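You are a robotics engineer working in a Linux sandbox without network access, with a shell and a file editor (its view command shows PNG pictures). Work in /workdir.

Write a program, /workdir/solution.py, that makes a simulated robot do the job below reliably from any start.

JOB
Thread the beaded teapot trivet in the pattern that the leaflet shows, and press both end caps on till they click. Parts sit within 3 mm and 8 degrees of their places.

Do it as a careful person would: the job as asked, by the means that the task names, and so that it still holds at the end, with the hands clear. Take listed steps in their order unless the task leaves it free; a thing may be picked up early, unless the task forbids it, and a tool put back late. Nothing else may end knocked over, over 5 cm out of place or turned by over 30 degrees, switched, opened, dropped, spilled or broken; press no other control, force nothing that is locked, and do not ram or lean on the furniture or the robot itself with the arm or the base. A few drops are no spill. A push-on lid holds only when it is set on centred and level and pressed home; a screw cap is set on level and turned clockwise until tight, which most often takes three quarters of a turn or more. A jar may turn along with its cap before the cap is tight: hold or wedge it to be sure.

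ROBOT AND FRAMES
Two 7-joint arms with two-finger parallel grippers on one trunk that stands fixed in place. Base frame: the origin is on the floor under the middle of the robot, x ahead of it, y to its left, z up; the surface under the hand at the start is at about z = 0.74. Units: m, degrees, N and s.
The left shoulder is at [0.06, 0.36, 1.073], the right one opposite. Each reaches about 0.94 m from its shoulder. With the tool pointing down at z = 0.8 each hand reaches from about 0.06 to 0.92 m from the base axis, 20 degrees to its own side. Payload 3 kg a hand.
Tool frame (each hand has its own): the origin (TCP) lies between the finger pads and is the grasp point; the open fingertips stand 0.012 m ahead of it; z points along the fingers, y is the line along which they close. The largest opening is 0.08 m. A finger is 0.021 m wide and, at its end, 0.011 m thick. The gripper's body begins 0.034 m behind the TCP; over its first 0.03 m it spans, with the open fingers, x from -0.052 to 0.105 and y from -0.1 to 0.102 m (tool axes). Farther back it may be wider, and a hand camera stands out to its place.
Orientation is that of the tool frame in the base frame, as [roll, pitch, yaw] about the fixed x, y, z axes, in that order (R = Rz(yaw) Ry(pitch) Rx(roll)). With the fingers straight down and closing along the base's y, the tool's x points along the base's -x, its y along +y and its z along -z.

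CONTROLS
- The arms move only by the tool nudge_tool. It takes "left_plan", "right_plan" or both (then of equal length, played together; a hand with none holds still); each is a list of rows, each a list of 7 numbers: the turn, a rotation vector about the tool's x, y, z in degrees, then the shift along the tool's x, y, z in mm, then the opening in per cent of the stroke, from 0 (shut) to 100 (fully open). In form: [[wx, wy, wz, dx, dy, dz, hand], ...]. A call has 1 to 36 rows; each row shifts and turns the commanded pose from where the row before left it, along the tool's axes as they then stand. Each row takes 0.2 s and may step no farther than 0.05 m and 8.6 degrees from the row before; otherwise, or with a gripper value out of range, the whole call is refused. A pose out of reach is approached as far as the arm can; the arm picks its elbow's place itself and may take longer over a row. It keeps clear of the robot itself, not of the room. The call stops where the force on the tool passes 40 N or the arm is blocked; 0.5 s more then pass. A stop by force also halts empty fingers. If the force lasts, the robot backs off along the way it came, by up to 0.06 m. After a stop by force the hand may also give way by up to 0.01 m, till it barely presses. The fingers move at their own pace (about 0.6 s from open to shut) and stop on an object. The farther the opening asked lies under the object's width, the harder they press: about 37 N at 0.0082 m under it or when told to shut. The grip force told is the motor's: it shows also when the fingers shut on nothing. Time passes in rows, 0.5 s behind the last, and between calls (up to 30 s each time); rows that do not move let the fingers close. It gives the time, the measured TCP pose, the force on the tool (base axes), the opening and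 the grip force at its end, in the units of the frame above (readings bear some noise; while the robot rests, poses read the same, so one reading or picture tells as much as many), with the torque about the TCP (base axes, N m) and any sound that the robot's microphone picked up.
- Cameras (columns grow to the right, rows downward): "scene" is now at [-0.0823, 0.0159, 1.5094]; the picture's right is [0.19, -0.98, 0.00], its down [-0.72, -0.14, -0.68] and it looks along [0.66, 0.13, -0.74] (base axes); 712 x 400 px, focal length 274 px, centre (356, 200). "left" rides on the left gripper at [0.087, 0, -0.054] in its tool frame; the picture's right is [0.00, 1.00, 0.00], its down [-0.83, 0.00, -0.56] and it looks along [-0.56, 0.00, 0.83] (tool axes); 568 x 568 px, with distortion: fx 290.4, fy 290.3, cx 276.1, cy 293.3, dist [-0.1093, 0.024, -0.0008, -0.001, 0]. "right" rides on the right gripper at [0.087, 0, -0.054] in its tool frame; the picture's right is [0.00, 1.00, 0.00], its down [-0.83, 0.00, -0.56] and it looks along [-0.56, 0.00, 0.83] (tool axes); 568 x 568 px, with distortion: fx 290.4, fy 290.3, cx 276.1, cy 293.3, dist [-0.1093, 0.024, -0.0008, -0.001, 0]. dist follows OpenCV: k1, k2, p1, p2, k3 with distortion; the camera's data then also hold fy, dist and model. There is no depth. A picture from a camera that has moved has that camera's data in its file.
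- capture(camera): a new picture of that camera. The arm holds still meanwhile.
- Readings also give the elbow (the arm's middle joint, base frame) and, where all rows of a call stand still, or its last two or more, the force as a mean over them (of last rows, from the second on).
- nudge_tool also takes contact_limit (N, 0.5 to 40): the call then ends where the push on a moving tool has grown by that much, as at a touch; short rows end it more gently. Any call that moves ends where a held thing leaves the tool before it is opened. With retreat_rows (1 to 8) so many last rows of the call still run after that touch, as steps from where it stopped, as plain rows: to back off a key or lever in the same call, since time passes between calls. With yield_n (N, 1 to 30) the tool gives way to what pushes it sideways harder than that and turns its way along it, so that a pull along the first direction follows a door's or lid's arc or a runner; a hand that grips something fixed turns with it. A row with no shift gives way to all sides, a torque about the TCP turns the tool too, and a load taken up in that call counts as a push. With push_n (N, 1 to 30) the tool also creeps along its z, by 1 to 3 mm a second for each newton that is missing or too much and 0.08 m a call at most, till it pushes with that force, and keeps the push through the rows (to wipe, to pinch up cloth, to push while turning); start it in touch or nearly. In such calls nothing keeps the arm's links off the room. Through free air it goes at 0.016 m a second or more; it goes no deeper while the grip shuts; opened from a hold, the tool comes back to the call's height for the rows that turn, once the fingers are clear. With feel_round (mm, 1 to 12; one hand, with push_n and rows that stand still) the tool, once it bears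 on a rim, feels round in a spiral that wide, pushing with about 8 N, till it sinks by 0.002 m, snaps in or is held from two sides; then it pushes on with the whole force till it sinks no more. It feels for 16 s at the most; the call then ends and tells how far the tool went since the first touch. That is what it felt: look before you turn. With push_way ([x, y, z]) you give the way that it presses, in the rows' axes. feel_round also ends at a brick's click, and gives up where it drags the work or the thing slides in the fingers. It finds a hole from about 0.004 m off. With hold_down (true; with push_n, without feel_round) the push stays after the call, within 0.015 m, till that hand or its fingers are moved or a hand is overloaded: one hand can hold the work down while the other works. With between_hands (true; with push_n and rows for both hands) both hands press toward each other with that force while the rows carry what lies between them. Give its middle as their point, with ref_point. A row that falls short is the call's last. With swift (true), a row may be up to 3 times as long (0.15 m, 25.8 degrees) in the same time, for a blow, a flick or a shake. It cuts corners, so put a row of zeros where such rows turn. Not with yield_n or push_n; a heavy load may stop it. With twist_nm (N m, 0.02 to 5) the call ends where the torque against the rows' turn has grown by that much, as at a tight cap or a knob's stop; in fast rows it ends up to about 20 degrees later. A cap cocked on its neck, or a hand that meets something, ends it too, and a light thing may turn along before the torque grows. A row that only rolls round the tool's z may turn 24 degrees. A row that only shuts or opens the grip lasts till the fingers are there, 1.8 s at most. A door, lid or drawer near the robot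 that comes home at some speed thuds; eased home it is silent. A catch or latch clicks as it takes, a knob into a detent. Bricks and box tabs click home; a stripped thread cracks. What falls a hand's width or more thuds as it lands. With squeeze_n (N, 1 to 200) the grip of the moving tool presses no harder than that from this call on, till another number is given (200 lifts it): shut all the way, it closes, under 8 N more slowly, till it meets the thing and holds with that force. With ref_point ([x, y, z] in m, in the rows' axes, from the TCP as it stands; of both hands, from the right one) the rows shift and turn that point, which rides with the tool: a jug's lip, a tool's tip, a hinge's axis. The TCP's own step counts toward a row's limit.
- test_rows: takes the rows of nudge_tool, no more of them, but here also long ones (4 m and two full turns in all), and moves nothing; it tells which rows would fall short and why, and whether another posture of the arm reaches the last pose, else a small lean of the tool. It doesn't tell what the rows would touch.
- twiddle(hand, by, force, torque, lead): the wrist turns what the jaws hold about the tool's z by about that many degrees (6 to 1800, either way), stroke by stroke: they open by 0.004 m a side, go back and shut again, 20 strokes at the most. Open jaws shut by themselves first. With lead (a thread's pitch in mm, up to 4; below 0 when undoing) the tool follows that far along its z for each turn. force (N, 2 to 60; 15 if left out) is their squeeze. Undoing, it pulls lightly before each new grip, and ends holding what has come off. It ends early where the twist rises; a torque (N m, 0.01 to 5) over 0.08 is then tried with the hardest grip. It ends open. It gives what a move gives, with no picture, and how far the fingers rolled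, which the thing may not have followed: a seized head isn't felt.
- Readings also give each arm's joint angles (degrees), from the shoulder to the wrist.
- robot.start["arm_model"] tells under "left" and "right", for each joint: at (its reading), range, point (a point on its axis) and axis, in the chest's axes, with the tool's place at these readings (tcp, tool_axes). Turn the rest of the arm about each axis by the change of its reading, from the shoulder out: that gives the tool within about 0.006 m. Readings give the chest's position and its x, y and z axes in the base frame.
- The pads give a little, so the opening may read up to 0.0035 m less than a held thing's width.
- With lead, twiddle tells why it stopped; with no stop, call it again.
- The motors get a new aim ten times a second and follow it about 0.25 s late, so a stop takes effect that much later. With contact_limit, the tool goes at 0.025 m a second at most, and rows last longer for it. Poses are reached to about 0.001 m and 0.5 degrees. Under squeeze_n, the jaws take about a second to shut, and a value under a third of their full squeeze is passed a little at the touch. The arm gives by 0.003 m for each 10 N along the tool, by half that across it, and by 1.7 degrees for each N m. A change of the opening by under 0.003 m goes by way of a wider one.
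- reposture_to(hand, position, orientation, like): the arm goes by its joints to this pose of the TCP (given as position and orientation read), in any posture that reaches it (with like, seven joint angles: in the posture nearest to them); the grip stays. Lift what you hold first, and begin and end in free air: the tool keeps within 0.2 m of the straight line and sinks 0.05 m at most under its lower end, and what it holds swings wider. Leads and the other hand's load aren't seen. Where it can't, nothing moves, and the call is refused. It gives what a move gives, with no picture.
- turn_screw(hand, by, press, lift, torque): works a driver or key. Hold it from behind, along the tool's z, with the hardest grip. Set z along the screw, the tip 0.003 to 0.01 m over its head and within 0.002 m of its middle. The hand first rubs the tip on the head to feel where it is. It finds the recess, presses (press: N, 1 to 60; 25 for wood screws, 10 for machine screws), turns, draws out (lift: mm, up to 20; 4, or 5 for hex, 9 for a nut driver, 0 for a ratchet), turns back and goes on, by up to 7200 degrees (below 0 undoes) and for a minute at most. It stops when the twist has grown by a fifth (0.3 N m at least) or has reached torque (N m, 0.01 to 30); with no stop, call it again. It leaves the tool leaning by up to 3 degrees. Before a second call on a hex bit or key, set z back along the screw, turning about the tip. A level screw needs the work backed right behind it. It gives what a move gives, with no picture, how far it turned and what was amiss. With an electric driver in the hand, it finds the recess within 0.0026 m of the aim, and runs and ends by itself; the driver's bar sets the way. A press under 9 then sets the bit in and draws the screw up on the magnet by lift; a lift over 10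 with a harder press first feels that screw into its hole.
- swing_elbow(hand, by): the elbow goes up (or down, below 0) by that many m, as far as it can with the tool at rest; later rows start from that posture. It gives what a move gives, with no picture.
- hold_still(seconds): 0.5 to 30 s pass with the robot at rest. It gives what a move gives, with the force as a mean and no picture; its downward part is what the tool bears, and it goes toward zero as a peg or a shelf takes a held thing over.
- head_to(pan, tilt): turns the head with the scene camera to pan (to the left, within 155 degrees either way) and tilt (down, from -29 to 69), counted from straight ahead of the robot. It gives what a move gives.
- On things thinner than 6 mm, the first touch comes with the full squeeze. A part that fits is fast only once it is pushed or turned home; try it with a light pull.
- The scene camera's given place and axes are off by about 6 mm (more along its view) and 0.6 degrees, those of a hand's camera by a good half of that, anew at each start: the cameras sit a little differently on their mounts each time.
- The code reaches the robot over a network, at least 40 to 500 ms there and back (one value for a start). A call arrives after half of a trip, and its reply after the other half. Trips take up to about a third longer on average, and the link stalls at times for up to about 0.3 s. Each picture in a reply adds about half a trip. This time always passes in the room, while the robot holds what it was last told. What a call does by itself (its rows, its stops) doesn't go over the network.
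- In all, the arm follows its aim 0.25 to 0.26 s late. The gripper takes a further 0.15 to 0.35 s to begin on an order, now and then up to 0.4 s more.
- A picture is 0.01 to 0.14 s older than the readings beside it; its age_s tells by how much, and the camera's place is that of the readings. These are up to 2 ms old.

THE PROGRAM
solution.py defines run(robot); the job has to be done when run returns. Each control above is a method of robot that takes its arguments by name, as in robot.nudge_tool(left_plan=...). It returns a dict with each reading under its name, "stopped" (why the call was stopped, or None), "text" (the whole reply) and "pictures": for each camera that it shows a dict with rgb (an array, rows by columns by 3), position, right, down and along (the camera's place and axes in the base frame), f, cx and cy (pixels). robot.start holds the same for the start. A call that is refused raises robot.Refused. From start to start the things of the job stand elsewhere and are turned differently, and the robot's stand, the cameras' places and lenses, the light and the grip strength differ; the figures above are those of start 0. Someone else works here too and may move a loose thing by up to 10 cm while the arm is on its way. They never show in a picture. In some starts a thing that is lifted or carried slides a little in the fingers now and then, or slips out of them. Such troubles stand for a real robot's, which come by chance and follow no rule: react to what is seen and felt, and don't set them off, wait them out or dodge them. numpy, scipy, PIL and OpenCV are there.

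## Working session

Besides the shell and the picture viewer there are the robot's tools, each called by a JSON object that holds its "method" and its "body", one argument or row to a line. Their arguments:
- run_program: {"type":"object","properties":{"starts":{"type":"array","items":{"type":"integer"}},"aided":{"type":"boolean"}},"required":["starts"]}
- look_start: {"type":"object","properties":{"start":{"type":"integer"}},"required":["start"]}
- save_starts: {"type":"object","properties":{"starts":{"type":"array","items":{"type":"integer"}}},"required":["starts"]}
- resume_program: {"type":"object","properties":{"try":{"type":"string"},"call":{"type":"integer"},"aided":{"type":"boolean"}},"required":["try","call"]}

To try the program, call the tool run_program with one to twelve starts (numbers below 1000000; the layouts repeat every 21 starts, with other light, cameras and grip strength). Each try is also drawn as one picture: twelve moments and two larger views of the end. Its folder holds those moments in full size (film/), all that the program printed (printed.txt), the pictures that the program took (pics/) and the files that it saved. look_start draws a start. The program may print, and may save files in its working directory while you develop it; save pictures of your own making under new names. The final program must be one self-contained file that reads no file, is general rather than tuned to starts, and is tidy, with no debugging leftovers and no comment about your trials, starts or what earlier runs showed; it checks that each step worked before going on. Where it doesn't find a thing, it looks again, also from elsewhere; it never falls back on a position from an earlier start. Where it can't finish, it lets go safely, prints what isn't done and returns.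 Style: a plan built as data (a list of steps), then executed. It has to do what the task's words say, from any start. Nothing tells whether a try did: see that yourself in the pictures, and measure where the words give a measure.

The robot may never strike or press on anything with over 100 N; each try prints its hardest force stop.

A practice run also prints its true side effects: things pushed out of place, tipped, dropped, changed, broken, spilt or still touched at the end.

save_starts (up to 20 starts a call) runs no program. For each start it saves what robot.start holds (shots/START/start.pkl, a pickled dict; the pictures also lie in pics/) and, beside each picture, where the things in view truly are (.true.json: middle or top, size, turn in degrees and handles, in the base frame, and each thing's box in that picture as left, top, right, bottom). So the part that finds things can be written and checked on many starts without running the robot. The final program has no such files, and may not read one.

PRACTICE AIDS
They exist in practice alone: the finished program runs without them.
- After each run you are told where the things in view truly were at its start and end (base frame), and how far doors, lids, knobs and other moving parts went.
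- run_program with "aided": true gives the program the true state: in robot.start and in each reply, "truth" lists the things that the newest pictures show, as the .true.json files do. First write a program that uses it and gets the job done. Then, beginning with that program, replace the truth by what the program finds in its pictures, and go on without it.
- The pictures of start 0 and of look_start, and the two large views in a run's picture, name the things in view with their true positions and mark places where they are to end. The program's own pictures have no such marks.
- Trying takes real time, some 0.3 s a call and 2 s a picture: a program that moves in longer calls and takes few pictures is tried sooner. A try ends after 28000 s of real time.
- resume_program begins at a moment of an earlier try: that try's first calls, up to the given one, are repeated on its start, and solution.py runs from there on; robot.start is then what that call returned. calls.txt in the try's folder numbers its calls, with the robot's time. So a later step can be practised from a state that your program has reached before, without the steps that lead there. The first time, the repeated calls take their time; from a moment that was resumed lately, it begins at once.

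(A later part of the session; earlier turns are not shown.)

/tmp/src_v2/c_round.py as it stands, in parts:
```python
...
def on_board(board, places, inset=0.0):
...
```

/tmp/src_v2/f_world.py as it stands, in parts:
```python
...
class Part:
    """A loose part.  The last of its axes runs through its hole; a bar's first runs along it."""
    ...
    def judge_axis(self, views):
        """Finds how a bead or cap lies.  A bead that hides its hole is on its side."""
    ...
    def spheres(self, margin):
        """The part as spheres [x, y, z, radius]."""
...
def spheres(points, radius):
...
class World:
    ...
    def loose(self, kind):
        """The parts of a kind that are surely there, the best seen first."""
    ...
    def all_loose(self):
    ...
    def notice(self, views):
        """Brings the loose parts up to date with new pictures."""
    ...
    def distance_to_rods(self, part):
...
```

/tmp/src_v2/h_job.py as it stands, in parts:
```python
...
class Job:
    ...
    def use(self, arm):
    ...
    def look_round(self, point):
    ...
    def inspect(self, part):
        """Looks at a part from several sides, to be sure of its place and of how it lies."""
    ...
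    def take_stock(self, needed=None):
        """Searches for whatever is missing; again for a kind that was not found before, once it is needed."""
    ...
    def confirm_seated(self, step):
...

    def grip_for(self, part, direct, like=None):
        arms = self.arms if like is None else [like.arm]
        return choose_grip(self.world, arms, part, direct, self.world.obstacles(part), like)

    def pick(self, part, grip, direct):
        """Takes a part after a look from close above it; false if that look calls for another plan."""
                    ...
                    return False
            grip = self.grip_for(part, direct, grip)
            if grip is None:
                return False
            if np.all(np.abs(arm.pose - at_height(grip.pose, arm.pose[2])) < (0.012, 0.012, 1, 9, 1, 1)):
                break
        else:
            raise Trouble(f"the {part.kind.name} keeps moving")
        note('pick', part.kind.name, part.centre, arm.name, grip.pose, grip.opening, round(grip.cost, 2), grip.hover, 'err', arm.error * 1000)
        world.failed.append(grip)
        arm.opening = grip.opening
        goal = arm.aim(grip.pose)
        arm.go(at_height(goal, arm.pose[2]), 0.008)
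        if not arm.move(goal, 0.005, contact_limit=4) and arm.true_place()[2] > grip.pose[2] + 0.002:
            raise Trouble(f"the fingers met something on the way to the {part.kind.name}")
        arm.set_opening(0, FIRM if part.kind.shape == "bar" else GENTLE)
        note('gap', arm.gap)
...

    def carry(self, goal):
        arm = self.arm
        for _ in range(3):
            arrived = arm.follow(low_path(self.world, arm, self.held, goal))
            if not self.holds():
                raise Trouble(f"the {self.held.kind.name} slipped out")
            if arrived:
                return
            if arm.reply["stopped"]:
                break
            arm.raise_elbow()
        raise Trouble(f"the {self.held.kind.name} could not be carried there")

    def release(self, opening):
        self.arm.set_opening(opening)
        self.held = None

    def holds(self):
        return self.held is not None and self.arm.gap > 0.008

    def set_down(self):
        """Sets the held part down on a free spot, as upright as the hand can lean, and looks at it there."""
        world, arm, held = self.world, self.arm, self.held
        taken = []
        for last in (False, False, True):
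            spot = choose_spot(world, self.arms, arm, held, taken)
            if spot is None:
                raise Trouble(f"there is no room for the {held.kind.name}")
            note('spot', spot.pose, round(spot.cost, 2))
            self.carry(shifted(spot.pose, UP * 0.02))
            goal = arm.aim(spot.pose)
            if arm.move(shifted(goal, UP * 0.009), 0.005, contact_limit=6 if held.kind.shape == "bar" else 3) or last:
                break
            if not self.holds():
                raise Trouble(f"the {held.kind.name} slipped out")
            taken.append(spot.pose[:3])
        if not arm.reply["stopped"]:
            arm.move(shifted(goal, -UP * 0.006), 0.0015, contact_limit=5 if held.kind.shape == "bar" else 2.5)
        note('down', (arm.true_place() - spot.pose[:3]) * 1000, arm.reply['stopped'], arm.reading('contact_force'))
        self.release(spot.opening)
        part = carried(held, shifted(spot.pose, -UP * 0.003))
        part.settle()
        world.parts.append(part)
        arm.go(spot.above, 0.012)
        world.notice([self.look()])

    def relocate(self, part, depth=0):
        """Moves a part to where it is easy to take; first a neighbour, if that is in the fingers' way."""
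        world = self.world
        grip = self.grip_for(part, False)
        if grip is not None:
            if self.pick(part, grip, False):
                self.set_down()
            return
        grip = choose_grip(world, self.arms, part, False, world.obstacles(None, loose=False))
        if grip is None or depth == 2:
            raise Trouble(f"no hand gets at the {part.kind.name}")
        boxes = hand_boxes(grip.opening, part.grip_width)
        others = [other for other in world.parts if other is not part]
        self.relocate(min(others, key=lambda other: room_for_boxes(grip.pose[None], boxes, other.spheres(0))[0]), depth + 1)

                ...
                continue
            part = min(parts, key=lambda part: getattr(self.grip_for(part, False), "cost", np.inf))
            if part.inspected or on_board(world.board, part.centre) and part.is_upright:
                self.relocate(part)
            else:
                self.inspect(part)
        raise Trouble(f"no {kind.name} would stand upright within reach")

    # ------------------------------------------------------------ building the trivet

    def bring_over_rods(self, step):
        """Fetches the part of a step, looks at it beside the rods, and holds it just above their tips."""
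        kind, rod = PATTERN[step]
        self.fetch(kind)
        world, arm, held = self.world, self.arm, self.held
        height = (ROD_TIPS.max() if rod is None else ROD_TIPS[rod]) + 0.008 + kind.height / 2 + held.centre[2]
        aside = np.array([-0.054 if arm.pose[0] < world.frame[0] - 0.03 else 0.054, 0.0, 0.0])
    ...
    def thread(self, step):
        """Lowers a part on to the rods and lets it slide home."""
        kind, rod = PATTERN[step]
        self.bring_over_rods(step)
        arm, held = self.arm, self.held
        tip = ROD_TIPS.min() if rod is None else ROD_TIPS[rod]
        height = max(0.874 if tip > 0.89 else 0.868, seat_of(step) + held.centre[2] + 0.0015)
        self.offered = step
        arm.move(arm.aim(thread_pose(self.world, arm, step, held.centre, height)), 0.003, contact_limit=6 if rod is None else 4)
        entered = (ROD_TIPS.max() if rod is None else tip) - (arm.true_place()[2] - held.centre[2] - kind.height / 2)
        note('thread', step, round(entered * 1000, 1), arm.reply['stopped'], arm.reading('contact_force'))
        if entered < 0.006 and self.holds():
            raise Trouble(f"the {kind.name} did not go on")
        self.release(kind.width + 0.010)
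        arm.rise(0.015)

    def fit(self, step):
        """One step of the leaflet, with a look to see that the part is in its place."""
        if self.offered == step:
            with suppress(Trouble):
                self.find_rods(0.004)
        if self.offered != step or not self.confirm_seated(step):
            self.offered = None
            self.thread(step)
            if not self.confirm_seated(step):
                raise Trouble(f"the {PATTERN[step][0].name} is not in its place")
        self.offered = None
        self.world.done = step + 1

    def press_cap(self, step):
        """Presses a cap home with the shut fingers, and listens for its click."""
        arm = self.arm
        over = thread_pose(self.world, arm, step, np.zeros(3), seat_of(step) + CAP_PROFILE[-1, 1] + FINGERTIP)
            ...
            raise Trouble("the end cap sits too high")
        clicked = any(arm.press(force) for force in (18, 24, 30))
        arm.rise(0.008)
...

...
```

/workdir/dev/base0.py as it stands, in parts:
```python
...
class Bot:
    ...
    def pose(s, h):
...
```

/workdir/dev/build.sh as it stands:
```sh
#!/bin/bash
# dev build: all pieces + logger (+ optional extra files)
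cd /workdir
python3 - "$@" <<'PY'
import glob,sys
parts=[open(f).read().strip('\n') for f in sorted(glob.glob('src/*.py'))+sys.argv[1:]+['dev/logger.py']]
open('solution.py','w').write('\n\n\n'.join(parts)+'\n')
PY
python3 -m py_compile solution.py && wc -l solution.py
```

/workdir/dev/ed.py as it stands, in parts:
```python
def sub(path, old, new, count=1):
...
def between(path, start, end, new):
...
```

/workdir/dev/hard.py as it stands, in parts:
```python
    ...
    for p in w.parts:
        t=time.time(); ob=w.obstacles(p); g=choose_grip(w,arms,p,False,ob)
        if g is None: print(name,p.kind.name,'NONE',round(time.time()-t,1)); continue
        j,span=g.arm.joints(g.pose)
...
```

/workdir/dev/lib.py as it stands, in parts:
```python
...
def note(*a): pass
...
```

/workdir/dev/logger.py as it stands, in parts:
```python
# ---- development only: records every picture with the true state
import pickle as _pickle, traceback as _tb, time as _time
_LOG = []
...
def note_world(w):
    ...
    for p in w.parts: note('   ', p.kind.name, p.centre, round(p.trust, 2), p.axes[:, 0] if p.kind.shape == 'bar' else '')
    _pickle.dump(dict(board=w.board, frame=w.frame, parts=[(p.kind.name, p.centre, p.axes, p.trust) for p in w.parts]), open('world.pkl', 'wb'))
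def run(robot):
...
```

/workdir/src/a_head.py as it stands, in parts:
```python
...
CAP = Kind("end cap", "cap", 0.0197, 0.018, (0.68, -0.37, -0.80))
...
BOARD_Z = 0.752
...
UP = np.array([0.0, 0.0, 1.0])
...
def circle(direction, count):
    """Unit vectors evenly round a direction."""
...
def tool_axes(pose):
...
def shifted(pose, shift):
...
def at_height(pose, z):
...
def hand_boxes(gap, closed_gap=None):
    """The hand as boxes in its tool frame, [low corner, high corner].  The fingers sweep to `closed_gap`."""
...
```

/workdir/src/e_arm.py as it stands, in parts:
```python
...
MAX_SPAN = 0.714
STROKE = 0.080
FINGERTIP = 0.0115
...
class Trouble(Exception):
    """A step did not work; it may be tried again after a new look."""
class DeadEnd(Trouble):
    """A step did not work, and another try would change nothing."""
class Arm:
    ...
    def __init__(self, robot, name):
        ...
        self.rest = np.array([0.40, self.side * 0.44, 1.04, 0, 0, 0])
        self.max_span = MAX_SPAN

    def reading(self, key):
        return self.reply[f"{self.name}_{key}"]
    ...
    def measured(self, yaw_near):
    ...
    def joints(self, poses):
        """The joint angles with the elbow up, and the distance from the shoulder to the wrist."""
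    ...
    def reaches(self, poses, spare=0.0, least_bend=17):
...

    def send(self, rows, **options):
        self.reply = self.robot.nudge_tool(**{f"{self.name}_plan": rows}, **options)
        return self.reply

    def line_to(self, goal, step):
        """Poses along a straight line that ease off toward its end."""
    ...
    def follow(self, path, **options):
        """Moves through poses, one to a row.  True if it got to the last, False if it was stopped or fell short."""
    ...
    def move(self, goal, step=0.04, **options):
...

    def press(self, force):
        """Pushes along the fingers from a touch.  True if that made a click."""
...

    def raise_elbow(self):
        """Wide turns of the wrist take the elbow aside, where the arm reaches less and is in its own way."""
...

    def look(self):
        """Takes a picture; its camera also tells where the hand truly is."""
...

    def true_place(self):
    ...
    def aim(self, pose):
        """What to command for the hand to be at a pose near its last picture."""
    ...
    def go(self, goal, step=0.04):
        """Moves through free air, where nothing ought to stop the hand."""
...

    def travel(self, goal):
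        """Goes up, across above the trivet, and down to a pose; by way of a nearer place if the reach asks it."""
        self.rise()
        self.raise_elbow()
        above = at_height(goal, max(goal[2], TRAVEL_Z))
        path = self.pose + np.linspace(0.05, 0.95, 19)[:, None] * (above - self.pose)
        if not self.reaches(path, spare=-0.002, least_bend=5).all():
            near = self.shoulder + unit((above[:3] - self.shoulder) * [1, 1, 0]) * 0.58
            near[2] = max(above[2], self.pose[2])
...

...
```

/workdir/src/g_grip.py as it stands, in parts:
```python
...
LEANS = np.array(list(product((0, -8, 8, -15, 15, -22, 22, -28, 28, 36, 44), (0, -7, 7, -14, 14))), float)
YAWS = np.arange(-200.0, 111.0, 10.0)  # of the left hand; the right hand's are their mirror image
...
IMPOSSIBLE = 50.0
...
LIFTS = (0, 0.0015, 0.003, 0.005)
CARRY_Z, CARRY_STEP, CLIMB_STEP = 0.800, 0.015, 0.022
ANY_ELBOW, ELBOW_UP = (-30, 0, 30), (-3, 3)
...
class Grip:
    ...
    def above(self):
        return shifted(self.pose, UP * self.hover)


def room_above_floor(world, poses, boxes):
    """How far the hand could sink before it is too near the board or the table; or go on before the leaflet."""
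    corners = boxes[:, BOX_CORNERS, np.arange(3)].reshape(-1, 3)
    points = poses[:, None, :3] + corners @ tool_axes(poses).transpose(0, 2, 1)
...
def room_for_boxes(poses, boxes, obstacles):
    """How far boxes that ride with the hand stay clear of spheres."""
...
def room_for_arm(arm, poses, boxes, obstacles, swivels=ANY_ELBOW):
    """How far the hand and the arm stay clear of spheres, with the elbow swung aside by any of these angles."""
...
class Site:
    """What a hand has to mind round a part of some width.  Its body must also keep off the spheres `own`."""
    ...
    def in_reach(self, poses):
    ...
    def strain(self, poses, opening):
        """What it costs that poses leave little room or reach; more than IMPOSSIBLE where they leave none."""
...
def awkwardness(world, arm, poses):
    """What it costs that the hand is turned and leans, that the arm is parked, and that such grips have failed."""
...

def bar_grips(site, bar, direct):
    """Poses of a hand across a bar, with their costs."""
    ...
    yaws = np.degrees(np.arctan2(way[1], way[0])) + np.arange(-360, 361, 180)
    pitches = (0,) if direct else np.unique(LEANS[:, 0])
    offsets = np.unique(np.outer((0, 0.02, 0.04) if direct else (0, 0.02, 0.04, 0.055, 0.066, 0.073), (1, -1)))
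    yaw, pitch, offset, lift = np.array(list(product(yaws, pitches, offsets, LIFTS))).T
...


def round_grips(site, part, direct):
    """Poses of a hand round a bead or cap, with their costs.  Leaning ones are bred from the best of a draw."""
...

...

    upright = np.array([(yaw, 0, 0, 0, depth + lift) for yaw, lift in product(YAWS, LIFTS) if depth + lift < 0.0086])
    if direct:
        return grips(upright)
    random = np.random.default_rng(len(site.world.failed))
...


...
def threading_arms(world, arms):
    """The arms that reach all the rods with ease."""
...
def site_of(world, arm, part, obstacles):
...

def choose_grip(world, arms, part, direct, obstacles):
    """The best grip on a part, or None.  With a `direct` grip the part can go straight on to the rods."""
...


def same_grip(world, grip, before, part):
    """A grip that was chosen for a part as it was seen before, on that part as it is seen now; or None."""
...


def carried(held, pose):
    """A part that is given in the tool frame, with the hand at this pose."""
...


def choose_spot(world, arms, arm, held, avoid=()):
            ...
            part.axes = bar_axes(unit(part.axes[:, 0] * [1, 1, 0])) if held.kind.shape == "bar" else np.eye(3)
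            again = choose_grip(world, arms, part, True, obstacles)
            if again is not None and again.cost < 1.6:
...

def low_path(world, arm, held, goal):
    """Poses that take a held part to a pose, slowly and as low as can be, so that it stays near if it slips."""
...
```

```bash
cd /workdir; cat > /tmp/e.py <<'E'
exec(open('dev/ed.py').read())
f='e_arm.py'
sub(f,"""        self.max_span = MAX_SPAN
""","""        self.max_span = MAX_SPAN
        self.clicks = 0
""")
sub(f,"""**options)
        return self.reply
""","""**options)
        self.clicks += any(sound in str(self.reply.get("heard")) for sound in ("snap", "click"))
        return self.reply
""")
between(f,"    def press(self, force):","    def raise_elbow(self):",'''    def push(self, force, shift):
        """From a touch, presses straight down while the hand shifts, and then lifts off."""
        axes, grip = tool_axes(self.pose), 100 * self.opening / STROKE
        shares = np.r_[np.zeros(5), np.full(20, 1 / 20), 0] if shift.any() else np.zeros(8)
        self.send([[0, 0, 0, *(share * shift @ axes * 1000), grip] for share in shares], push_n=force, push_way=list(-UP @ axes))
        note('push', force, self.reply.get("heard"), self.reading('contact_force'), self.reading('position'), self.reply['stopped'])
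        self.send([[0, 0, 0, *(5 * UP @ axes), grip]] * 7)
        self.pose = self.measured(self.pose[3])

''')
sub(f,"""    def look(self):""","""    def centre_elbow(self):
        \"\"\"Brings the elbow right to the top, where it is known how near the wrist comes to things.\"\"\"
        if abs(self.reading("joint angles")[2]) > 4:
            before = self.reading("joint angles")
            orientation = Rotation.from_matrix(tool_axes(self.pose)).as_euler("xyz", degrees=True)
            with suppress(self.robot.Refused):
                self.reply = self.robot.reposture_to(hand=self.name, position=self.pose[:3].tolist(), orientation=orientation.tolist(),
                                                     like=self.joints(self.pose)[0].tolist())
            note('centred', self.name, before, self.reading("joint angles"), np.subtract(self.reading('position'), self.pose[:3]) * 1000)

    def look(self):""")
sub(f,"def travel(self, goal):","def travel(self, goal, elbow_up=False):")
sub(f,"""            self.raise_elbow()
            self.go(goal, 0.03)
""","""            self.raise_elbow()
            if elbow_up:
                self.centre_elbow()
            self.go(goal, 0.03)
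""")
f='g_grip.py'
sub(f,"""        return shifted(self.pose, UP * self.hover)
""","""        return shifted(self.pose, UP * self.hover)

    @property
    def leans(self):
        return np.abs(self.pose[4:]).max() > 3
""")
sub(f,"def bar_grips(site, bar, direct):","def bar_grips(site, bar, may_lean):")
sub(f,"pitches = (0,) if direct else np.unique(LEANS[:, 0])","pitches = np.unique(LEANS[:, 0]) if may_lean else (0,)")
sub(f,"(0, 0.02, 0.04) if direct else (0, 0.02, 0.04, 0.055, 0.066, 0.073)","(0, 0.02, 0.04, 0.055, 0.066, 0.073) if may_lean else (0, 0.02, 0.04)")
sub(f,"def round_grips(site, part, direct):","def round_grips(site, part, may_lean):")
sub(f,"    if direct:\n        return grips(upright)","    if not may_lean:\n        return grips(upright)")
between(f,"def choose_grip(","def same_grip(",'''def choose_grip(world, arms, part, obstacles, may_lean):
    """The best grip of any of these arms on a part, or None."""
    best = None
    for leaning in (False, True)[:1 + may_lean]:
        sites = [site_of(world, arm, part, obstacles) for arm in arms]
        grips = [site.best(*(bar_grips if part.kind.shape == "bar" else round_grips)(site, part, leaning)) for site in sites]
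        best = min(filter(None, grips), key=lambda grip: grip.cost, default=None)
        if best is not None and best.cost < 1.5 and part.is_upright:
            break
    return best


def direct_grip(world, arms, part, obstacles):
    """A grip with which a part can go straight on to the rods, or None."""
    return choose_grip(world, threading_arms(world, arms), part, obstacles, False) if part.is_upright else None


''')
sub(f,"again = choose_grip(world, arms, part, True, obstacles)","again = direct_grip(world, arms, part, obstacles)")
sub(f,"def carried(",'''def fingertip_poses(points, angles):
    """Poses with these angles in which the lowest edge of the shut fingers is at these points."""
    poses = np.column_stack([points, angles])
    axes = tool_axes(poses)
    poses[:, :3] -= FINGERTIP * axes[..., 2] - 0.0085 * np.sign(axes[:, 2:, 0].round(3)) * axes[..., 0]
    return poses


def choose_drag(world, arms, bar):
    """Where a fingertip presses on a bar that no hand can grip, and the shift that brings it within reach; or None."""
    obstacles, body = world.obstacles(bar), bar.spheres(0)
    standing = obstacles[obstacles[:, 2] > BOARD_Z + 0.001]
    tree, options = KDTree(standing[:, :2]), []
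    for way in circle(UP, 16):
        for shift in np.arange(0.02, 0.101, 0.02)[:, None] * way:
            moved = Part(bar.kind, bar.centre + shift, bar.axes)
            distance, nearest = tree.query((body[:, :3] + shift)[:, :2])
            if (distance - standing[nearest, 3]).min() < 0.005 or not on_board(world.board, moved.centre, 0.015):
                break
            grip = choose_grip(world, arms, moved, obstacles, True)
            far = min(np.linalg.norm(arm.shoulder - moved.centre) for arm in arms)
            options.append((20 * far + 10 * np.linalg.norm(shift) + (grip.cost if grip else 8), shift))
    for _, shift in sorted(options, key=lambda option: option[0]):
        touches = []
        for arm in arms:
            offset, *angles = np.array(list(product(np.linspace(-0.06, 0.06, 7), arm.side * YAWS, range(-28, 45, 4), (0,)))).T
            top = bar.centre + offset[:, None] * bar.axes[:, 0] + UP * bar.upright_size / 2
            poses, site = fingertip_poses(top, np.column_stack(angles)), Site(world, arm, -0.007, obstacles)
            keep = site.in_reach(poses) & site.in_reach(shifted(poses, shift))
            poses, costs = poses[keep], 10 * np.abs(offset[keep])
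            if len(poses):
                costs += awkwardness(world, arm, poses) + sum(site.strain(shifted(poses, shift * k), 0.0) for k in (0.5, 1))
                touches.append(site.best(poses, costs))
        if any(touches):
            return min(filter(None, touches), key=lambda touch: touch.cost), shift
    return None


def carried(''')
between(f,"def low_path(",None,'''def low_path(world, arm, held, goal, lowest):
    """Poses that take a held part to a pose, slowly and as low as can be, so that it stays near if it slips."""
    half = np.abs(held.axes) @ held.size / 2
    droop = 0.01 + 0.4 * (half[0] + abs(held.centre[0])) if held.kind.shape == "bar" else 0.0
    boxes = np.concatenate([hand_boxes(arm.gap), [[held.centre - half, held.centre + half + droop * UP]]])
    obstacles = world.obstacles(None)
    change = goal - arm.pose
    count = int(max(np.linalg.norm(change[:2]) / CARRY_STEP, np.abs(change[3:]).sum() / 7.5)) + 2
    for wait in (0, count):  # rows before the hand turns; near the end of its reach it has to come in first
        rows = np.arange(count + wait)
        shares = np.repeat([rows / rows[-1], np.maximum(rows - wait, 0) / (count - 1)], 3, axis=0).T
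        track = arm.pose + shares * change
        needed = np.full(len(track), lowest)
        for height in np.arange(lowest, 0.99, 0.01):
            poses = at_height(track, height)
            free = (room_for_arm(arm, poses, boxes, obstacles) > 0.008) & (room_above_floor(world, poses, boxes[:-1]) > 0)
            needed[~free] = height + 0.01
        needed[-1] = goal[2] if goal[2] > 0.89 else max(needed[-1], goal[2])
        track[:, 2] = (needed - CLIMB_STEP * np.abs(rows[:, None] - rows)).max(1)
        if arm.reaches(track, spare=-0.003, least_bend=5).all():
            break
    note('path', len(track), wait, np.round(track[:, 2] * 1000).astype(int))
    return np.vstack([arm.line_to(track[0], CLIMB_STEP)[:-1], track, track[-1]])
''')
sub(f,"CARRY_Z, CARRY_STEP, CLIMB_STEP = 0.800, 0.015, 0.022","CARRY_STEP, CLIMB_STEP = 0.015, 0.022")
f='h_job.py'
between(f,"    def grip_for(self","        note('pick'",'''    def pick(self, part, grip):
        """Takes a part after a look from close above it; false if that look calls for another plan."""
        world, arm = self.world, self.use(grip.arm)
        for _ in range(3):
            before = Part(part.kind, part.centre, part.axes)
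            arm.opening = grip.opening
            arm.travel(grip.above, grip.leans)
            view = self.look()
            world.notice([view])
            if part not in world.parts:
                return False
            if part.kind.shape != "bar" and not part.inspected:
                part.judge_axis([view])
                if part.kind is CAP or not part.is_upright or part.last_view is not view:
                    self.inspect(part)
                    return False
            grip = same_grip(world, grip, before, part)
            if grip is None:
                return False
            if np.all(np.abs(arm.pose - at_height(grip.pose, arm.pose[2])) < (0.012, 0.012, 1, 9, 1, 1)):
                break
        else:
            raise Trouble(f"the {part.kind.name} keeps moving")
''')
between(f,"    def carry(self, goal):","    def release(",'''    def carry(self, goal):
        arm = self.arm
        for lowest in (0.80, 0.87, 0.94):
            arrived = arm.follow(low_path(self.world, arm, self.held, goal, lowest))
            if not self.holds():
                raise Trouble(f"the {self.held.kind.name} slipped out")
            if arrived:
                return
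            if not arm.reply["stopped"]:
                arm.raise_elbow()
        raise Trouble(f"the {self.held.kind.name} could not be carried there")

''')
sub(f,"return self.held is not None and self.arm.gap > 0.008","""return self.held is not None and self.arm.gap > 0.008 and "left the tool" not in str(self.arm.reply["stopped"])""")
sub(f,"""            self.carry(shifted(spot.pose, UP * 0.02))
            goal = arm.aim(spot.pose)
""","""            self.carry(shifted(spot.pose, UP * 0.02))
            goal = arm.aim(spot.pose)
""")
between(f,"    def relocate(self","    # ------------------------------------------------------------ building",'''    def drag(self, bar, touch, shift):
        """Slides a bar over the board under the tips of the shut fingers."""
        world, arm = self.world, self.use(touch.arm)
        note('drag', bar.kind.name, bar.centre, bar.axes[:, 0], arm.name, touch.pose, touch.cost, shift)
        world.failed.append(touch)
        arm.opening = 0.0
        arm.travel(touch.above, touch.leans)
        place = bar.centre
        world.notice([self.look()])
        if bar not in world.parts or np.linalg.norm(bar.centre - place) > 0.004:
            return
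        arm.move(arm.aim(shifted(touch.pose, bar.centre - place - UP * 0.004)), 0.004, contact_limit=2)
        note('touched', (arm.true_place() - touch.pose[:3]) * 1000, arm.reply['stopped'])
        if abs(arm.true_place()[2] - touch.pose[2]) > 0.004:
            raise Trouble(f"the fingers did not come to rest on the {bar.kind.name}")
        arm.push(3, shift)
        bar.centre = bar.centre + shift
        self.look_round(bar.centre)
        if np.linalg.norm(bar.centre - place) > 0.01:
            world.failed.remove(touch)

    def relocate(self, part, depth=0):
        """Moves a part to where it is easy to take; first a neighbour, if that is in the fingers' way."""
        world = self.world
        if part.kind.shape != "bar" and not part.inspected and not (on_board(world.board, part.centre) and part.is_upright):
            return self.inspect(part)
        if grip := choose_grip(world, self.arms, part, world.obstacles(part), True):
            return self.pick(part, grip) and self.set_down()
        others = [other for other in world.parts if other is not part]
        if others and depth < 2 and (grip := choose_grip(world, self.arms, part, world.obstacles(None, loose=False), True)):
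            boxes = hand_boxes(grip.opening, part.grip_width)
            return self.relocate(min(others, key=lambda other: room_for_boxes(grip.pose[None], boxes, other.spheres(0))[0]), depth + 1)
        if part.kind.shape == "bar" and (way := choose_drag(world, self.arms, part)):
            return self.drag(part, *way)
        raise DeadEnd(f"no hand gets at the {part.kind.name}")

    def is_awkward(self, part):
        """Whether the finished trivet would be in the way of taking a part, or it takes a leaning hand."""
        world = self.world
        if world.distance_to_rods(part) < 0.085:
            return direct_grip(world, self.arms, part, world.obstacles(part, finished=True)) is None
        obstacles = world.obstacles(None, finished=True, loose=False)
        return not part.is_upright or choose_grip(world, self.arms, part, obstacles, False) is None

    def make_room(self):
        """Moves the awkward parts to good places while the rods are still bare."""
        left = []
        for _ in range(40):
            self.take_stock()
            part = next((part for part in self.world.all_loose() if part not in left and self.is_awkward(part)), None)
            if part is None:
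                return
            try:
                self.relocate(part)
            except DeadEnd:
                left.append(part)

    def fetch(self, kind):
        """Ends with an upright part of this kind in a hand that reaches the rods."""
        world = self.world
        for _ in range(16):
            self.take_stock(kind)
            parts = world.loose(kind)
            grips = [(grip, part) for part in parts if (grip := direct_grip(world, self.arms, part, world.obstacles(part)))]
            if grips:
                grip, part = min(grips, key=lambda pair: pair[0].cost + 3 * world.distance_to_rods(pair[1]))
                if self.pick(part, grip):
                    return
            else:
                grips = [choose_grip(world, self.arms, part, world.obstacles(part), True) for part in parts]
                self.relocate(parts[np.argmin([grip.cost if grip else IMPOSSIBLE for grip in grips])])
        raise Trouble(f"no {kind.name} would stand upright within reach")

''')
sub(f,"        self.offered = step\n","        self.offered, arm.clicks = step, 0\n")
between(f,"        clicked = any(arm.press","        if not self.confirm_seated(step):\n            raise DeadEnd",'''        arm.push(22, np.zeros(3))
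        if not arm.clicks:
            raise Trouble("the end cap did not click")
''')
E
python3 /tmp/e.py; sed -i 's/g=choose_grip(w,arms,p,False,ob)/g=choose_grip(w,arms,p,ob,True)/' dev/hard.py; python3 - <<'E'
s=open('/workdir/dev/hard.py').read()
s=s.replace("        if g is None: print(name,p.kind.name,'NONE'","        if g is None and p.kind.shape=='bar' and (r:=choose_drag(w,arms,p)): g=r[0]; print('drag',r[1])\n        if g is None: print(name,p.kind.name,'NONE'")
open('/workdir/dev/hard.py','w').write(s)
E
python3 dev/hard.py 2 8 1 17
```

```text
drag [-0.0746  0.0289  0.    ]
2 thick dark bar left [  0.8494   0.153    0.781  -30.     -12.       0.    ] o 0.007 cost 0.42 hand [0.0179] wrist [0.0417] [ 14.  68.   0.  56.   5.  45. -19.] 0.6967 10.4
drag [-0.1    -0.0023  0.    ]
8 thick dark bar left [  0.8976   0.2416   0.7821 -40.     -28.       0.    ] o 0.007 cost 0.71 hand [0.0169] wrist [0.0496] [  7.  72.   0.  54.  28.  34. -53.] 0.6997 4.8
drag [-0.0723  0.069   0.    ]
1 thin pale bar left [  0.9096   0.2266   0.7761 -40.     -28.       0.    ] o 0.007 cost 1.98 hand [0.0091] wrist [0.0227] [  7.  79.   0.  42.  24.  38. -49.] 0.7132 5.4
17 red bead right [  0.8905  -0.0667   0.7708 200.      37.3801  -0.3909] o 0.0384 cost 3.27 hand [0.0108] wrist [0.0364] [  20.   82.    0.   44.    2.   17. -183.] 0.7114 1.6
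```

```bash
cd /workdir; cat > dev/x/only_room.py <<'E'
_plan = make_plan
def make_plan(job):
    return _plan(job)[:3] + [('report', lambda: note_world(job.world), ())]
E
sed -i 's/^    _pickle.dump(dict(board=w.board/    if not _os.path.exists("world.pkl"): _pickle.dump(dict(board=w.board/; s/import pickle as _pickle,/import os as _os, pickle as _pickle,/' dev/logger.py; dev/build.sh dev/x/only_room.py
```

```text
2007 solution.py
```

{"method": "run_program", "body": {
  "starts": [1,8,2,10,14,17,18,12,16],
  "aided": true
}}

```text
start 1: the program ran to its end; ended at 693 s after 252 calls; force stops 0; side effects: none; picture: runs/023_start1/film.png
truly, at the start (base frame, m): large red bead middle [0.781, -0.02, 0.763], turned 13.0 degrees; large cream bead middle [0.557, -0.092, 0.763], turned -4.0 degrees; large cream bead middle [0.689, 0.006, 0.763], turned 106.0 degrees; large red bead middle [0.657, 0.475, 0.763], turned 93.0 degrees; large black bead middle [0.702, -0.053, 0.763], turned -63.0 degrees; large green bead middle [0.731, 0.357, 0.763], turned 81.0 degrees; large green bead middle [0.562, -0.202, 0.763], turned -157.0 degrees; large black bead middle [0.647, 0.08, 0.763], turned 21.0 degrees; large black bead middle [0.615, 0.189, 0.763], turned 117.0 degrees; large green bead middle [0.605, 0.514, 0.763], turned -118.0 degrees; large green bead middle [0.599, 0.307, 0.763], turned 116.0 degrees; large black bead middle [0.721, 0.508, 0.763], turned -28.0 degrees; large red bead middle [0.682, -0.204, 0.763], turned -149.0 degrees; large cream bead middle [0.888, 0.354, 0.763], turned -176.0 degrees; large cream bead middle [0.753, 0.424, 0.763], turned -12.0 degrees; large red bead middle [0.775, -0.107, 0.763], turned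 124.0 degrees
truly, at the end (base frame, m): large red bead middle [0.645, -0.089, 0.763], turned 50.0 degrees; large cream bead middle [0.557, -0.092, 0.763], turned -4.0 degrees; large cream bead middle [0.689, 0.006, 0.763], turned 106.0 degrees; large black bead middle [0.702, -0.053, 0.763], turned -63.0 degrees; large green bead middle [0.731, 0.357, 0.763], turned 81.0 degrees; large green bead middle [0.562, -0.202, 0.763], turned -157.0 degrees; large black bead middle [0.631, 0.076, 0.763], turned 11.0 degrees; large black bead middle [0.615, 0.189, 0.763], turned 117.0 degrees; large green bead middle [0.599, 0.307, 0.763], turned 116.0 degrees; large red bead middle [0.682, -0.204, 0.763], turned -149.0 degrees; large cream bead middle [0.824, 0.376, 0.763], turned 177.0 degrees; large cream bead middle [0.753, 0.424, 0.763], turned -12.0 degrees; large red bead middle [0.775, -0.107, 0.763], turned 124.0 degrees; thin pale bar middle [0.646, 0.269, 0.757], turned -90.0 degrees; thick dark bar middle [0.823, 0.214, 0.76], turned -118.0 degrees; wooden end cap middle [0.781, 0.272, 0.761], turned 16.0 degrees
The trivet is threaded and both end caps are on.
calls 252 pics 49 real s 795 cpu 129

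start 8: the program ran to its end; ended at 655 s after 230 calls; force stops 0; side effects: none; picture: runs/023_start8/film.png
truly, at the start (base frame, m): large red bead middle [0.722, -0.068, 0.763], turned 3.0 degrees; large cream bead middle [0.652, -0.168, 0.763], turned 65.0 degrees; large cream bead middle [0.821, -0.154, 0.763], turned -126.0 degrees; large red bead middle [0.642, 0.145, 0.763], turned 165.0 degrees; large black bead middle [0.61, 0.028, 0.763], turned -98.0 degrees; large green bead middle [0.639, 0.218, 0.763], turned -67.0 degrees; large green bead middle [0.608, -0.048, 0.763], turned 134.0 degrees; large black bead middle [0.596, -0.117, 0.763], turned -116.0 degrees; large black bead middle [0.717, 0.422, 0.763], turned -35.0 degrees; large green bead middle [0.621, 0.444, 0.763], turned -98.0 degrees; large green bead middle [0.682, 0.304, 0.763], turned -91.0 degrees; large black bead middle [0.628, 0.308, 0.763], turned 0.0 degrees; large red bead middle [0.721, -0.228, 0.763], turned 36.0 degrees; large cream bead middle [0.742, 0.256, 0.763], turned 164.0 degrees; large cream bead middle [0.573, 0.29, 0.763], turned 47.0 degrees; large red bead middle [0.769, -0.167, 0.763], turned -81.0 degrees
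truly, at the end (base frame, m): large red bead middle [0.722, -0.068, 0.763], turned 3.0 degrees; large cream bead middle [0.652, -0.168, 0.763], turned 65.0 degrees; large cream bead middle [0.821, -0.154, 0.763], turned -126.0 degrees; large red bead middle [0.631, 0.145, 0.763], turned 164.0 degrees; large black bead middle [0.61, 0.028, 0.763], turned -98.0 degrees; large green bead middle [0.607, -0.048, 0.763], turned 134.0 degrees; large black bead middle [0.596, -0.117, 0.763], turned -116.0 degrees; large green bead middle [0.621, 0.444, 0.763], turned -98.0 degrees; large red bead middle [0.721, -0.228, 0.763], turned 36.0 degrees; large cream bead middle [0.573, 0.29, 0.763], turned 47.0 degrees; large red bead middle [0.769, -0.167, 0.763], turned -81.0 degrees; thin pale bar middle [0.796, 0.19, 0.757], turned -90.0 degrees; thick dark bar middle [0.885, 0.273, 0.76], turned 77.0 degrees; wooden end cap middle [0.745, 0.357, 0.761], turned 126.0 degrees; wooden end cap middle [0.661, -0.019, 0.761], turned 38.0 degrees; blue napkin middle [0.682, -0.517, 0.754]
T 0 the thin pale bar slipped out
The trivet is threaded and both end caps are on.
calls 230 pics 48 real s 698 cpu 117

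start 2: the program ran to its end; ended at 277 s after 98 calls; force stops 0; side effects: none; picture: runs/023_start2/film.png
truly, at the start (base frame, m): large red bead middle [0.577, -0.172, 0.763], turned -63.0 degrees; large cream bead middle [0.527, 0.092, 0.763], turned -89.0 degrees; large cream bead middle [0.756, 0.025, 0.763], turned 140.0 degrees; large red bead middle [0.728, 0.422, 0.763], turned 23.0 degrees; large black bead middle [0.689, -0.174, 0.763], turned -160.0 degrees; large green bead middle [0.789, 0.423, 0.763], turned -15.0 degrees; large green bead middle [0.721, -0.125, 0.763], turned -18.0 degrees; large black bead middle [0.558, -0.086, 0.763], turned 84.0 degrees; large black bead middle [0.662, 0.485, 0.763], turned 16.0 degrees; large green bead middle [0.668, 0.315, 0.763], turned 85.0 degrees; large green bead middle [0.702, 0.223, 0.763], turned 125.0 degrees; large black bead middle [0.65, 0.271, 0.763], turned -25.0 degrees; large red bead middle [0.795, -0.07, 0.763], turned 93.0 degrees; large cream bead middle [0.528, 0.336, 0.763], turned -96.0 degrees; large cream bead middle [0.735, 0.279, 0.763], turned 157.0 degrees; large red bead middle [0.61, -0.09, 0.763], turned -83.0 degrees
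truly, at the end (base frame, m): large red bead middle [0.577, -0.172, 0.763], turned -63.0 degrees; large cream bead middle [0.527, 0.092, 0.763], turned -89.0 degrees; large cream bead middle [0.756, 0.025, 0.763], turned 140.0 degrees; large red bead middle [0.728, 0.422, 0.763], turned 23.0 degrees; large black bead middle [0.689, -0.174, 0.763], turned -160.0 degrees; large green bead middle [0.789, 0.423, 0.763], turned -15.0 degrees; large green bead middle [0.721, -0.125, 0.763], turned -18.0 degrees; large black bead middle [0.558, -0.086, 0.763], turned 84.0 degrees; large black bead middle [0.662, 0.485, 0.763], turned 16.0 degrees; large green bead middle [0.668, 0.315, 0.763], turned 85.0 degrees; large green bead middle [0.761, 0.33, 0.763], turned 122.0 degrees; large black bead middle [0.595, 0.286, 0.763], turned 5.0 degrees; large red bead middle [0.795, -0.07, 0.763], turned 93.0 degrees; large cream bead middle [0.528, 0.336, 0.763], turned -96.0 degrees; large cream bead middle [0.735, 0.279, 0.763], turned 157.0 degrees; large red bead middle [0.61, -0.09, 0.763], turned -83.0 degrees
The trivet is threaded and both end caps are on.
calls 98 pics 25 real s 386 cpu 60

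start 10: the program ran to its end; ended at 837 s after 222 calls; force stops 0; side effects: none; picture: runs/023_start10/film.png
truly, at the start (base frame, m): large red bead middle [0.673, 0.04, 0.763], turned -94.0 degrees; large cream bead middle [0.796, -0.004, 0.763], turned 4.0 degrees; large cream bead middle [0.561, 0.146, 0.763], turned 7.0 degrees; large red bead middle [0.779, 0.221, 0.763], turned -110.0 degrees; large black bead middle [0.483, -0.001, 0.763], turned 31.0 degrees; large green bead middle [0.831, 0.295, 0.752], turned 77.0 degrees; large green bead middle [0.685, -0.02, 0.763], turned 85.0 degrees; large black bead middle [0.57, -0.273, 0.763], turned 160.0 degrees; large black bead middle [0.734, 0.219, 0.763], turned 96.0 degrees; large green bead middle [0.532, 0.481, 0.763], turned 135.0 degrees; large green bead middle [0.465, 0.355, 0.763], turned 113.0 degrees; large black bead middle [0.473, 0.432, 0.763], turned -89.0 degrees; large red bead middle [0.543, -0.219, 0.763], turned 121.0 degrees; large cream bead middle [0.711, 0.284, 0.763], turned -20.0 degrees; large cream bead middle [0.765, 0.179, 0.763], turned -171.0 degrees; large red bead middle [0.461, -0.105, 0.763], turned 148.0 degrees
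truly, at the end (base frame, m): large red bead middle [0.673, 0.04, 0.763], turned -94.0 degrees; large cream bead middle [0.723, -0.11, 0.763], turned 1.0 degrees; large cream bead middle [0.544, 0.236, 0.763], turned 6.0 degrees; large red bead middle [0.779, 0.221, 0.763], turned -110.0 degrees; large black bead middle [0.483, -0.001, 0.763], turned 31.0 degrees; large green bead middle [0.651, 0.396, 0.764], turned 119.0 degrees; large green bead middle [0.685, -0.02, 0.763], turned 85.0 degrees; large black bead middle [0.57, -0.273, 0.763], turned 160.0 degrees; large black bead middle [0.734, 0.219, 0.763], turned 96.0 degrees; large green bead middle [0.532, 0.481, 0.763], turned 135.0 degrees; large green bead middle [0.465, 0.355, 0.763], turned 113.0 degrees; large black bead middle [0.473, 0.432, 0.763], turned -89.0 degrees; large red bead middle [0.543, -0.219, 0.763], turned 121.0 degrees; large cream bead middle [0.711, 0.284, 0.763], turned -20.0 degrees; large cream bead middle [0.765, 0.179, 0.763], turned -171.0 degrees; large red bead middle [0.461, -0.105, 0.763], turned 148.0 degrees
T 0 the end cap could not be carried there
T 0 the end cap could not be carried there
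T 0 the end cap could not be carried there
T 0 the end cap could not be carried there
T 0 the end cap could not be carried there
T 0 the end cap could not be carried there
T 0 the end cap could not be carried there
T 0 the end cap could not be carried there
Not done: could not make room round the rods, nor any later step: the end cap could not be carried there.
T 0 the end cap could not be carried there
T 0 the end cap could not be carried there
T 0 the end cap could not be carried there
T 0 the end cap could not be carried there
T 0 the end cap could not be carried there
T 0 the end cap could not be carried there
T 0 the end cap could not be carried there
T 0 the end cap could not be carried there
calls 222 pics 42 real s 976 cpu 241

start 14: the program ran to its end; ended at 310 s after 119 calls; force stops 0; side effects: none; picture: runs/023_start14/film.png
truly, at the start (base frame, m): large red bead middle [0.602, -0.162, 0.763], turned -56.0 degrees; large cream bead middle [0.807, -0.127, 0.763], turned -134.0 degrees; large cream bead middle [0.719, -0.007, 0.763], turned -112.0 degrees; large red bead middle [0.565, 0.401, 0.763], turned 127.0 degrees; large black bead middle [0.578, -0.262, 0.763], turned 29.0 degrees; large green bead middle [0.515, 0.28, 0.763], turned 130.0 degrees; large green bead middle [0.882, -0.11, 0.752], turned 87.0 degrees; large black bead middle [0.801, 0.047, 0.763], turned 170.0 degrees; large black bead middle [0.608, 0.161, 0.763], turned -99.0 degrees; large green bead middle [0.525, 0.2, 0.763], turned 128.0 degrees; large green bead middle [0.654, 0.454, 0.763], turned -13.0 degrees; large black bead middle [0.673, 0.397, 0.763], turned 91.0 degrees; large red bead middle [0.762, -0.179, 0.763], turned -96.0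 degrees; large cream bead middle [0.766, 0.314, 0.763], turned 8.0 degrees; large cream bead middle [0.547, 0.152, 0.763], turned -64.0 degrees; large red bead middle [0.602, 0.026, 0.763], turned 155.0 degrees
truly, at the end (base frame, m): large red bead middle [0.602, -0.162, 0.763], turned -56.0 degrees; large cream bead middle [0.807, -0.127, 0.763], turned -134.0 degrees; large cream bead middle [0.719, -0.007, 0.763], turned -112.0 degrees; large red bead middle [0.565, 0.401, 0.763], turned 127.0 degrees; large black bead middle [0.578, -0.262, 0.763], turned 29.0 degrees; large green bead middle [0.515, 0.28, 0.763], turned 130.0 degrees; large green bead middle [0.658, -0.093, 0.763], turned 55.0 degrees; large black bead middle [0.772, 0.234, 0.763], turned 168.0 degrees; large black bead middle [0.592, 0.233, 0.763], turned -103.0 degrees; large green bead middle [0.525, 0.2, 0.763], turned 128.0 degrees; large green bead middle [0.654, 0.454, 0.763], turned -13.0 degrees; large black bead middle [0.673, 0.397, 0.763], turned 91.0 degrees; large red bead middle [0.762, -0.179, 0.763], turned -96.0 degrees; large cream bead middle [0.766, 0.314, 0.763], turned 8.0 degrees; large cream bead middle [0.547, 0.152, 0.763], turned -64.0 degrees; large red bead middle [0.593, -0.021, 0.763], turned 166.0 degrees
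The trivet is threaded and both end caps are on.
calls 119 pics 28 real s 394 cpu 64

start 17: the program ran to its end; ended at 446 s after 155 calls; force stops 0; side effects: none; picture: runs/023_start17/film.png
truly, at the start (base frame, m): large red bead middle [0.646, -0.224, 0.763], turned -139.0 degrees; large cream bead middle [0.804, -0.015, 0.763], turned -152.0 degrees; large cream bead middle [0.717, -0.26, 0.763], turned -110.0 degrees; large red bead middle [0.821, 0.315, 0.763], turned -65.0 degrees; large black bead middle [0.58, -0.246, 0.763], turned -1.0 degrees; large green bead middle [0.56, 0.387, 0.763], turned -165.0 degrees; large green bead middle [0.662, -0.171, 0.763], turned 75.0 degrees; large black bead middle [0.715, -0.188, 0.763], turned 57.0 degrees; large black bead middle [0.662, 0.232, 0.763], turned -140.0 degrees; large green bead middle [0.815, 0.39, 0.763], turned -154.0 degrees; large green bead middle [0.631, 0.41, 0.763], turned -155.0 degrees; large black bead middle [0.708, 0.464, 0.763], turned 176.0 degrees; large red bead middle [0.805, 0.072, 0.763], turned -37.0 degrees; large cream bead middle [0.601, 0.281, 0.763], turned 18.0 degrees; large cream bead middle [0.757, 0.417, 0.763], turned 35.0 degrees; large red bead middle [0.895, -0.065, 0.763], turned -121.0 degrees
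truly, at the end (base frame, m): large red bead middle [0.646, -0.224, 0.763], turned -139.0 degrees; large cream bead middle [0.644, -0.095, 0.763], turned -115.0 degrees; large cream bead middle [0.717, -0.26, 0.763], turned -110.0 degrees; large red bead middle [0.821, 0.315, 0.763], turned -65.0 degrees; large black bead middle [0.58, -0.246, 0.763], turned -1.0 degrees; large green bead middle [0.56, 0.387, 0.763], turned -165.0 degrees; large green bead middle [0.662, -0.171, 0.763], turned 75.0 degrees; large black bead middle [0.715, -0.188, 0.763], turned 57.0 degrees; large black bead middle [0.662, 0.232, 0.763], turned -140.0 degrees; large green bead middle [0.815, 0.39, 0.763], turned -154.0 degrees; large green bead middle [0.631, 0.41, 0.763], turned -155.0 degrees; large black bead middle [0.708, 0.464, 0.763], turned 176.0 degrees; large red bead middle [0.794, 0.174, 0.763], turned -52.0 degrees; large cream bead middle [0.601, 0.281, 0.763], turned 18.0 degrees; large cream bead middle [0.757, 0.417, 0.763], turned 35.0 degrees; large red bead middle [0.644, -0.019, 0.763], turned -151.0 degrees
The trivet is threaded and both end caps are on.
calls 155 pics 34 real s 578 cpu 95

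start 18: the program ran to its end; ended at 397 s after 134 calls; force stops 0; side effects: none; picture: runs/023_start18/film.png
truly, at the start (base frame, m): large red bead middle [0.881, 0.087, 0.752], turned 93.0 degrees; large cream bead middle [0.682, 0.089, 0.763], turned 63.0 degrees; large cream bead middle [0.585, 0.164, 0.763], turned -74.0 degrees; large red bead middle [0.594, 0.427, 0.763], turned -157.0 degrees; large black bead middle [0.765, 0.117, 0.763], turned -12.0 degrees; large green bead middle [0.594, 0.545, 0.763], turned 128.0 degrees; large green bead middle [0.645, -0.002, 0.763], turned 56.0 degrees; large black bead middle [0.557, 0.002, 0.763], turned -4.0 degrees; large black bead middle [0.712, 0.465, 0.763], turned -15.0 degrees; large green bead middle [0.659, 0.431, 0.763], turned -145.0 degrees; large green bead middle [0.532, 0.279, 0.763], turned 133.0 degrees; large black bead middle [0.854, 0.364, 0.763], turned 172.0 degrees; large red bead middle [0.527, -0.167, 0.763], turned 158.0 degrees; large cream bead middle [0.782, 0.437, 0.763], turned 38.0 degrees; large cream bead middle [0.507, 0.411, 0.763], turned 67.0 degrees; large red bead middle [0.543, 0.118, 0.763], turned 10.0 degrees
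truly, at the end (base frame, m): large red bead middle [0.744, 0.049, 0.763], turned 145.0 degrees; large cream bead middle [0.684, -0.069, 0.763], turned 64.0 degrees; large cream bead middle [0.585, 0.164, 0.763], turned -74.0 degrees; large red bead middle [0.594, 0.427, 0.763], turned -157.0 degrees; large black bead middle [0.765, 0.117, 0.763], turned -12.0 degrees; large green bead middle [0.594, 0.545, 0.763], turned 129.0 degrees; large green bead middle [0.645, -0.002, 0.763], turned 56.0 degrees; large black bead middle [0.557, 0.002, 0.763], turned -4.0 degrees; large black bead middle [0.712, 0.465, 0.763], turned -15.0 degrees; large green bead middle [0.659, 0.431, 0.763], turned -144.0 degrees; large green bead middle [0.532, 0.279, 0.763], turned 133.0 degrees; large black bead middle [0.854, 0.364, 0.763], turned 172.0 degrees; large red bead middle [0.527, -0.167, 0.763], turned 158.0 degrees; large cream bead middle [0.782, 0.437, 0.763], turned 38.0 degrees; large cream bead middle [0.507, 0.411, 0.763], turned 67.0 degrees; large red bead middle [0.543, 0.118, 0.763], turned 10.0 degrees
The trivet is threaded and both end caps are on.
calls 134 pics 32 real s 467 cpu 63

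start 12: the program ran to its end; ended at 425 s after 160 calls; force stops 0; side effects: none; picture: runs/023_start12/film.png
truly, at the start (base frame, m): large red bead middle [0.541, -0.228, 0.763], turned 1.0 degrees; large cream bead middle [0.697, -0.025, 0.763], turned 65.0 degrees; large cream bead middle [0.602, -0.126, 0.763], turned -109.0 degrees; large red bead middle [0.648, 0.478, 0.763], turned 129.0 degrees; large black bead middle [0.594, -0.244, 0.763], turned 130.0 degrees; large green bead middle [0.75, 0.365, 0.763], turned 30.0 degrees; large green bead middle [0.621, -0.006, 0.763], turned -139.0 degrees; large black bead middle [0.677, -0.097, 0.763], turned 106.0 degrees; large black bead middle [0.878, 0.226, 0.752], turned 95.0 degrees; large green bead middle [0.538, 0.363, 0.763], turned 151.0 degrees; large green bead middle [0.679, 0.419, 0.763], turned 129.0 degrees; large black bead middle [0.611, 0.266, 0.763], turned -180.0 degrees; large red bead middle [0.549, -0.153, 0.763], turned 128.0 degrees; large cream bead middle [0.661, 0.346, 0.763], turned 32.0 degrees; large cream bead middle [0.526, 0.429, 0.763], turned 3.0 degrees; large red bead middle [0.699, 0.053, 0.763], turned 33.0 degrees
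truly, at the end (base frame, m): large red bead middle [0.541, -0.228, 0.763], turned 1.0 degrees; large cream bead middle [0.697, -0.025, 0.763], turned 65.0 degrees; large cream bead middle [0.602, -0.126, 0.763], turned -109.0 degrees; large red bead middle [0.648, 0.478, 0.763], turned 129.0 degrees; large black bead middle [0.594, -0.244, 0.763], turned 130.0 degrees; large green bead middle [0.75, 0.365, 0.763], turned 30.0 degrees; large green bead middle [0.579, -0.002, 0.763], turned -180.0 degrees; large black bead middle [0.677, -0.097, 0.763], turned 106.0 degrees; large black bead middle [0.777, 0.252, 0.763], turned 50.0 degrees; large green bead middle [0.538, 0.363, 0.763], turned 151.0 degrees; large green bead middle [0.679, 0.419, 0.763], turned 129.0 degrees; large black bead middle [0.611, 0.266, 0.763], turned -180.0 degrees; large red bead middle [0.549, -0.153, 0.763], turned 128.0 degrees; large cream bead middle [0.661, 0.346, 0.763], turned 32.0 degrees; large cream bead middle [0.526, 0.429, 0.763], turned 3.0 degrees; large red bead middle [0.73, 0.207, 0.763], turned 34.0 degrees
The trivet is threaded and both end caps are on.
calls 160 pics 35 real s 538 cpu 78

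start 16: the program ran to its end; ended at 236 s after 78 calls; force stops 0; side effects: none; picture: runs/023_start16/film.png
truly, at the start (base frame, m): large red bead middle [0.561, -0.278, 0.763], turned 40.0 degrees; large cream bead middle [0.695, -0.227, 0.763], turned 25.0 degrees; large cream bead middle [0.469, -0.307, 0.763], turned 107.0 degrees; large red bead middle [0.765, 0.181, 0.763], turned 8.0 degrees; large black bead middle [0.573, -0.093, 0.763], turned -124.0 degrees; large green bead middle [0.625, 0.393, 0.763], turned -87.0 degrees; large green bead middle [0.637, -0.218, 0.763], turned -128.0 degrees; large black bead middle [0.629, -0.269, 0.763], turned -107.0 degrees; large black bead middle [0.486, 0.283, 0.763], turned -165.0 degrees; large green bead middle [0.707, 0.165, 0.763], turned -148.0 degrees; large green bead middle [0.828, 0.121, 0.752], turned 90.0 degrees; large black bead middle [0.519, 0.129, 0.763], turned 80.0 degrees; large red bead middle [0.763, -0.061, 0.763], turned 17.0 degrees; large cream bead middle [0.613, 0.344, 0.763], turned -116.0 degrees; large cream bead middle [0.695, 0.293, 0.763], turned -112.0 degrees; large red bead middle [0.701, -0.14, 0.763], turned 40.0 degrees
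truly, at the end (base frame, m): large red bead middle [0.561, -0.278, 0.763], turned 40.0 degrees; large cream bead middle [0.695, -0.227, 0.763], turned 25.0 degrees; large cream bead middle [0.469, -0.307, 0.763], turned 107.0 degrees; large red bead middle [0.765, 0.181, 0.763], turned 8.0 degrees; large black bead middle [0.573, -0.093, 0.763], turned -124.0 degrees; large green bead middle [0.625, 0.393, 0.763], turned -87.0 degrees; large green bead middle [0.637, -0.218, 0.763], turned -128.0 degrees; large black bead middle [0.629, -0.269, 0.763], turned -107.0 degrees; large black bead middle [0.486, 0.283, 0.763], turned -165.0 degrees; large green bead middle [0.707, 0.165, 0.763], turned -148.0 degrees; large green bead middle [0.524, 0.064, 0.763], turned 89.0 degrees; large black bead middle [0.519, 0.129, 0.763], turned 80.0 degrees; large red bead middle [0.763, -0.061, 0.763], turned 17.0 degrees; large cream bead middle [0.613, 0.344, 0.763], turned -116.0 degrees; large cream bead middle [0.695, 0.293, 0.763], turned -112.0 degrees; large red bead middle [0.701, -0.14, 0.763], turned 40.0 degrees
The trivet is threaded and both end caps are on.
calls 78 pics 22 real s 305 cpu 42
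```

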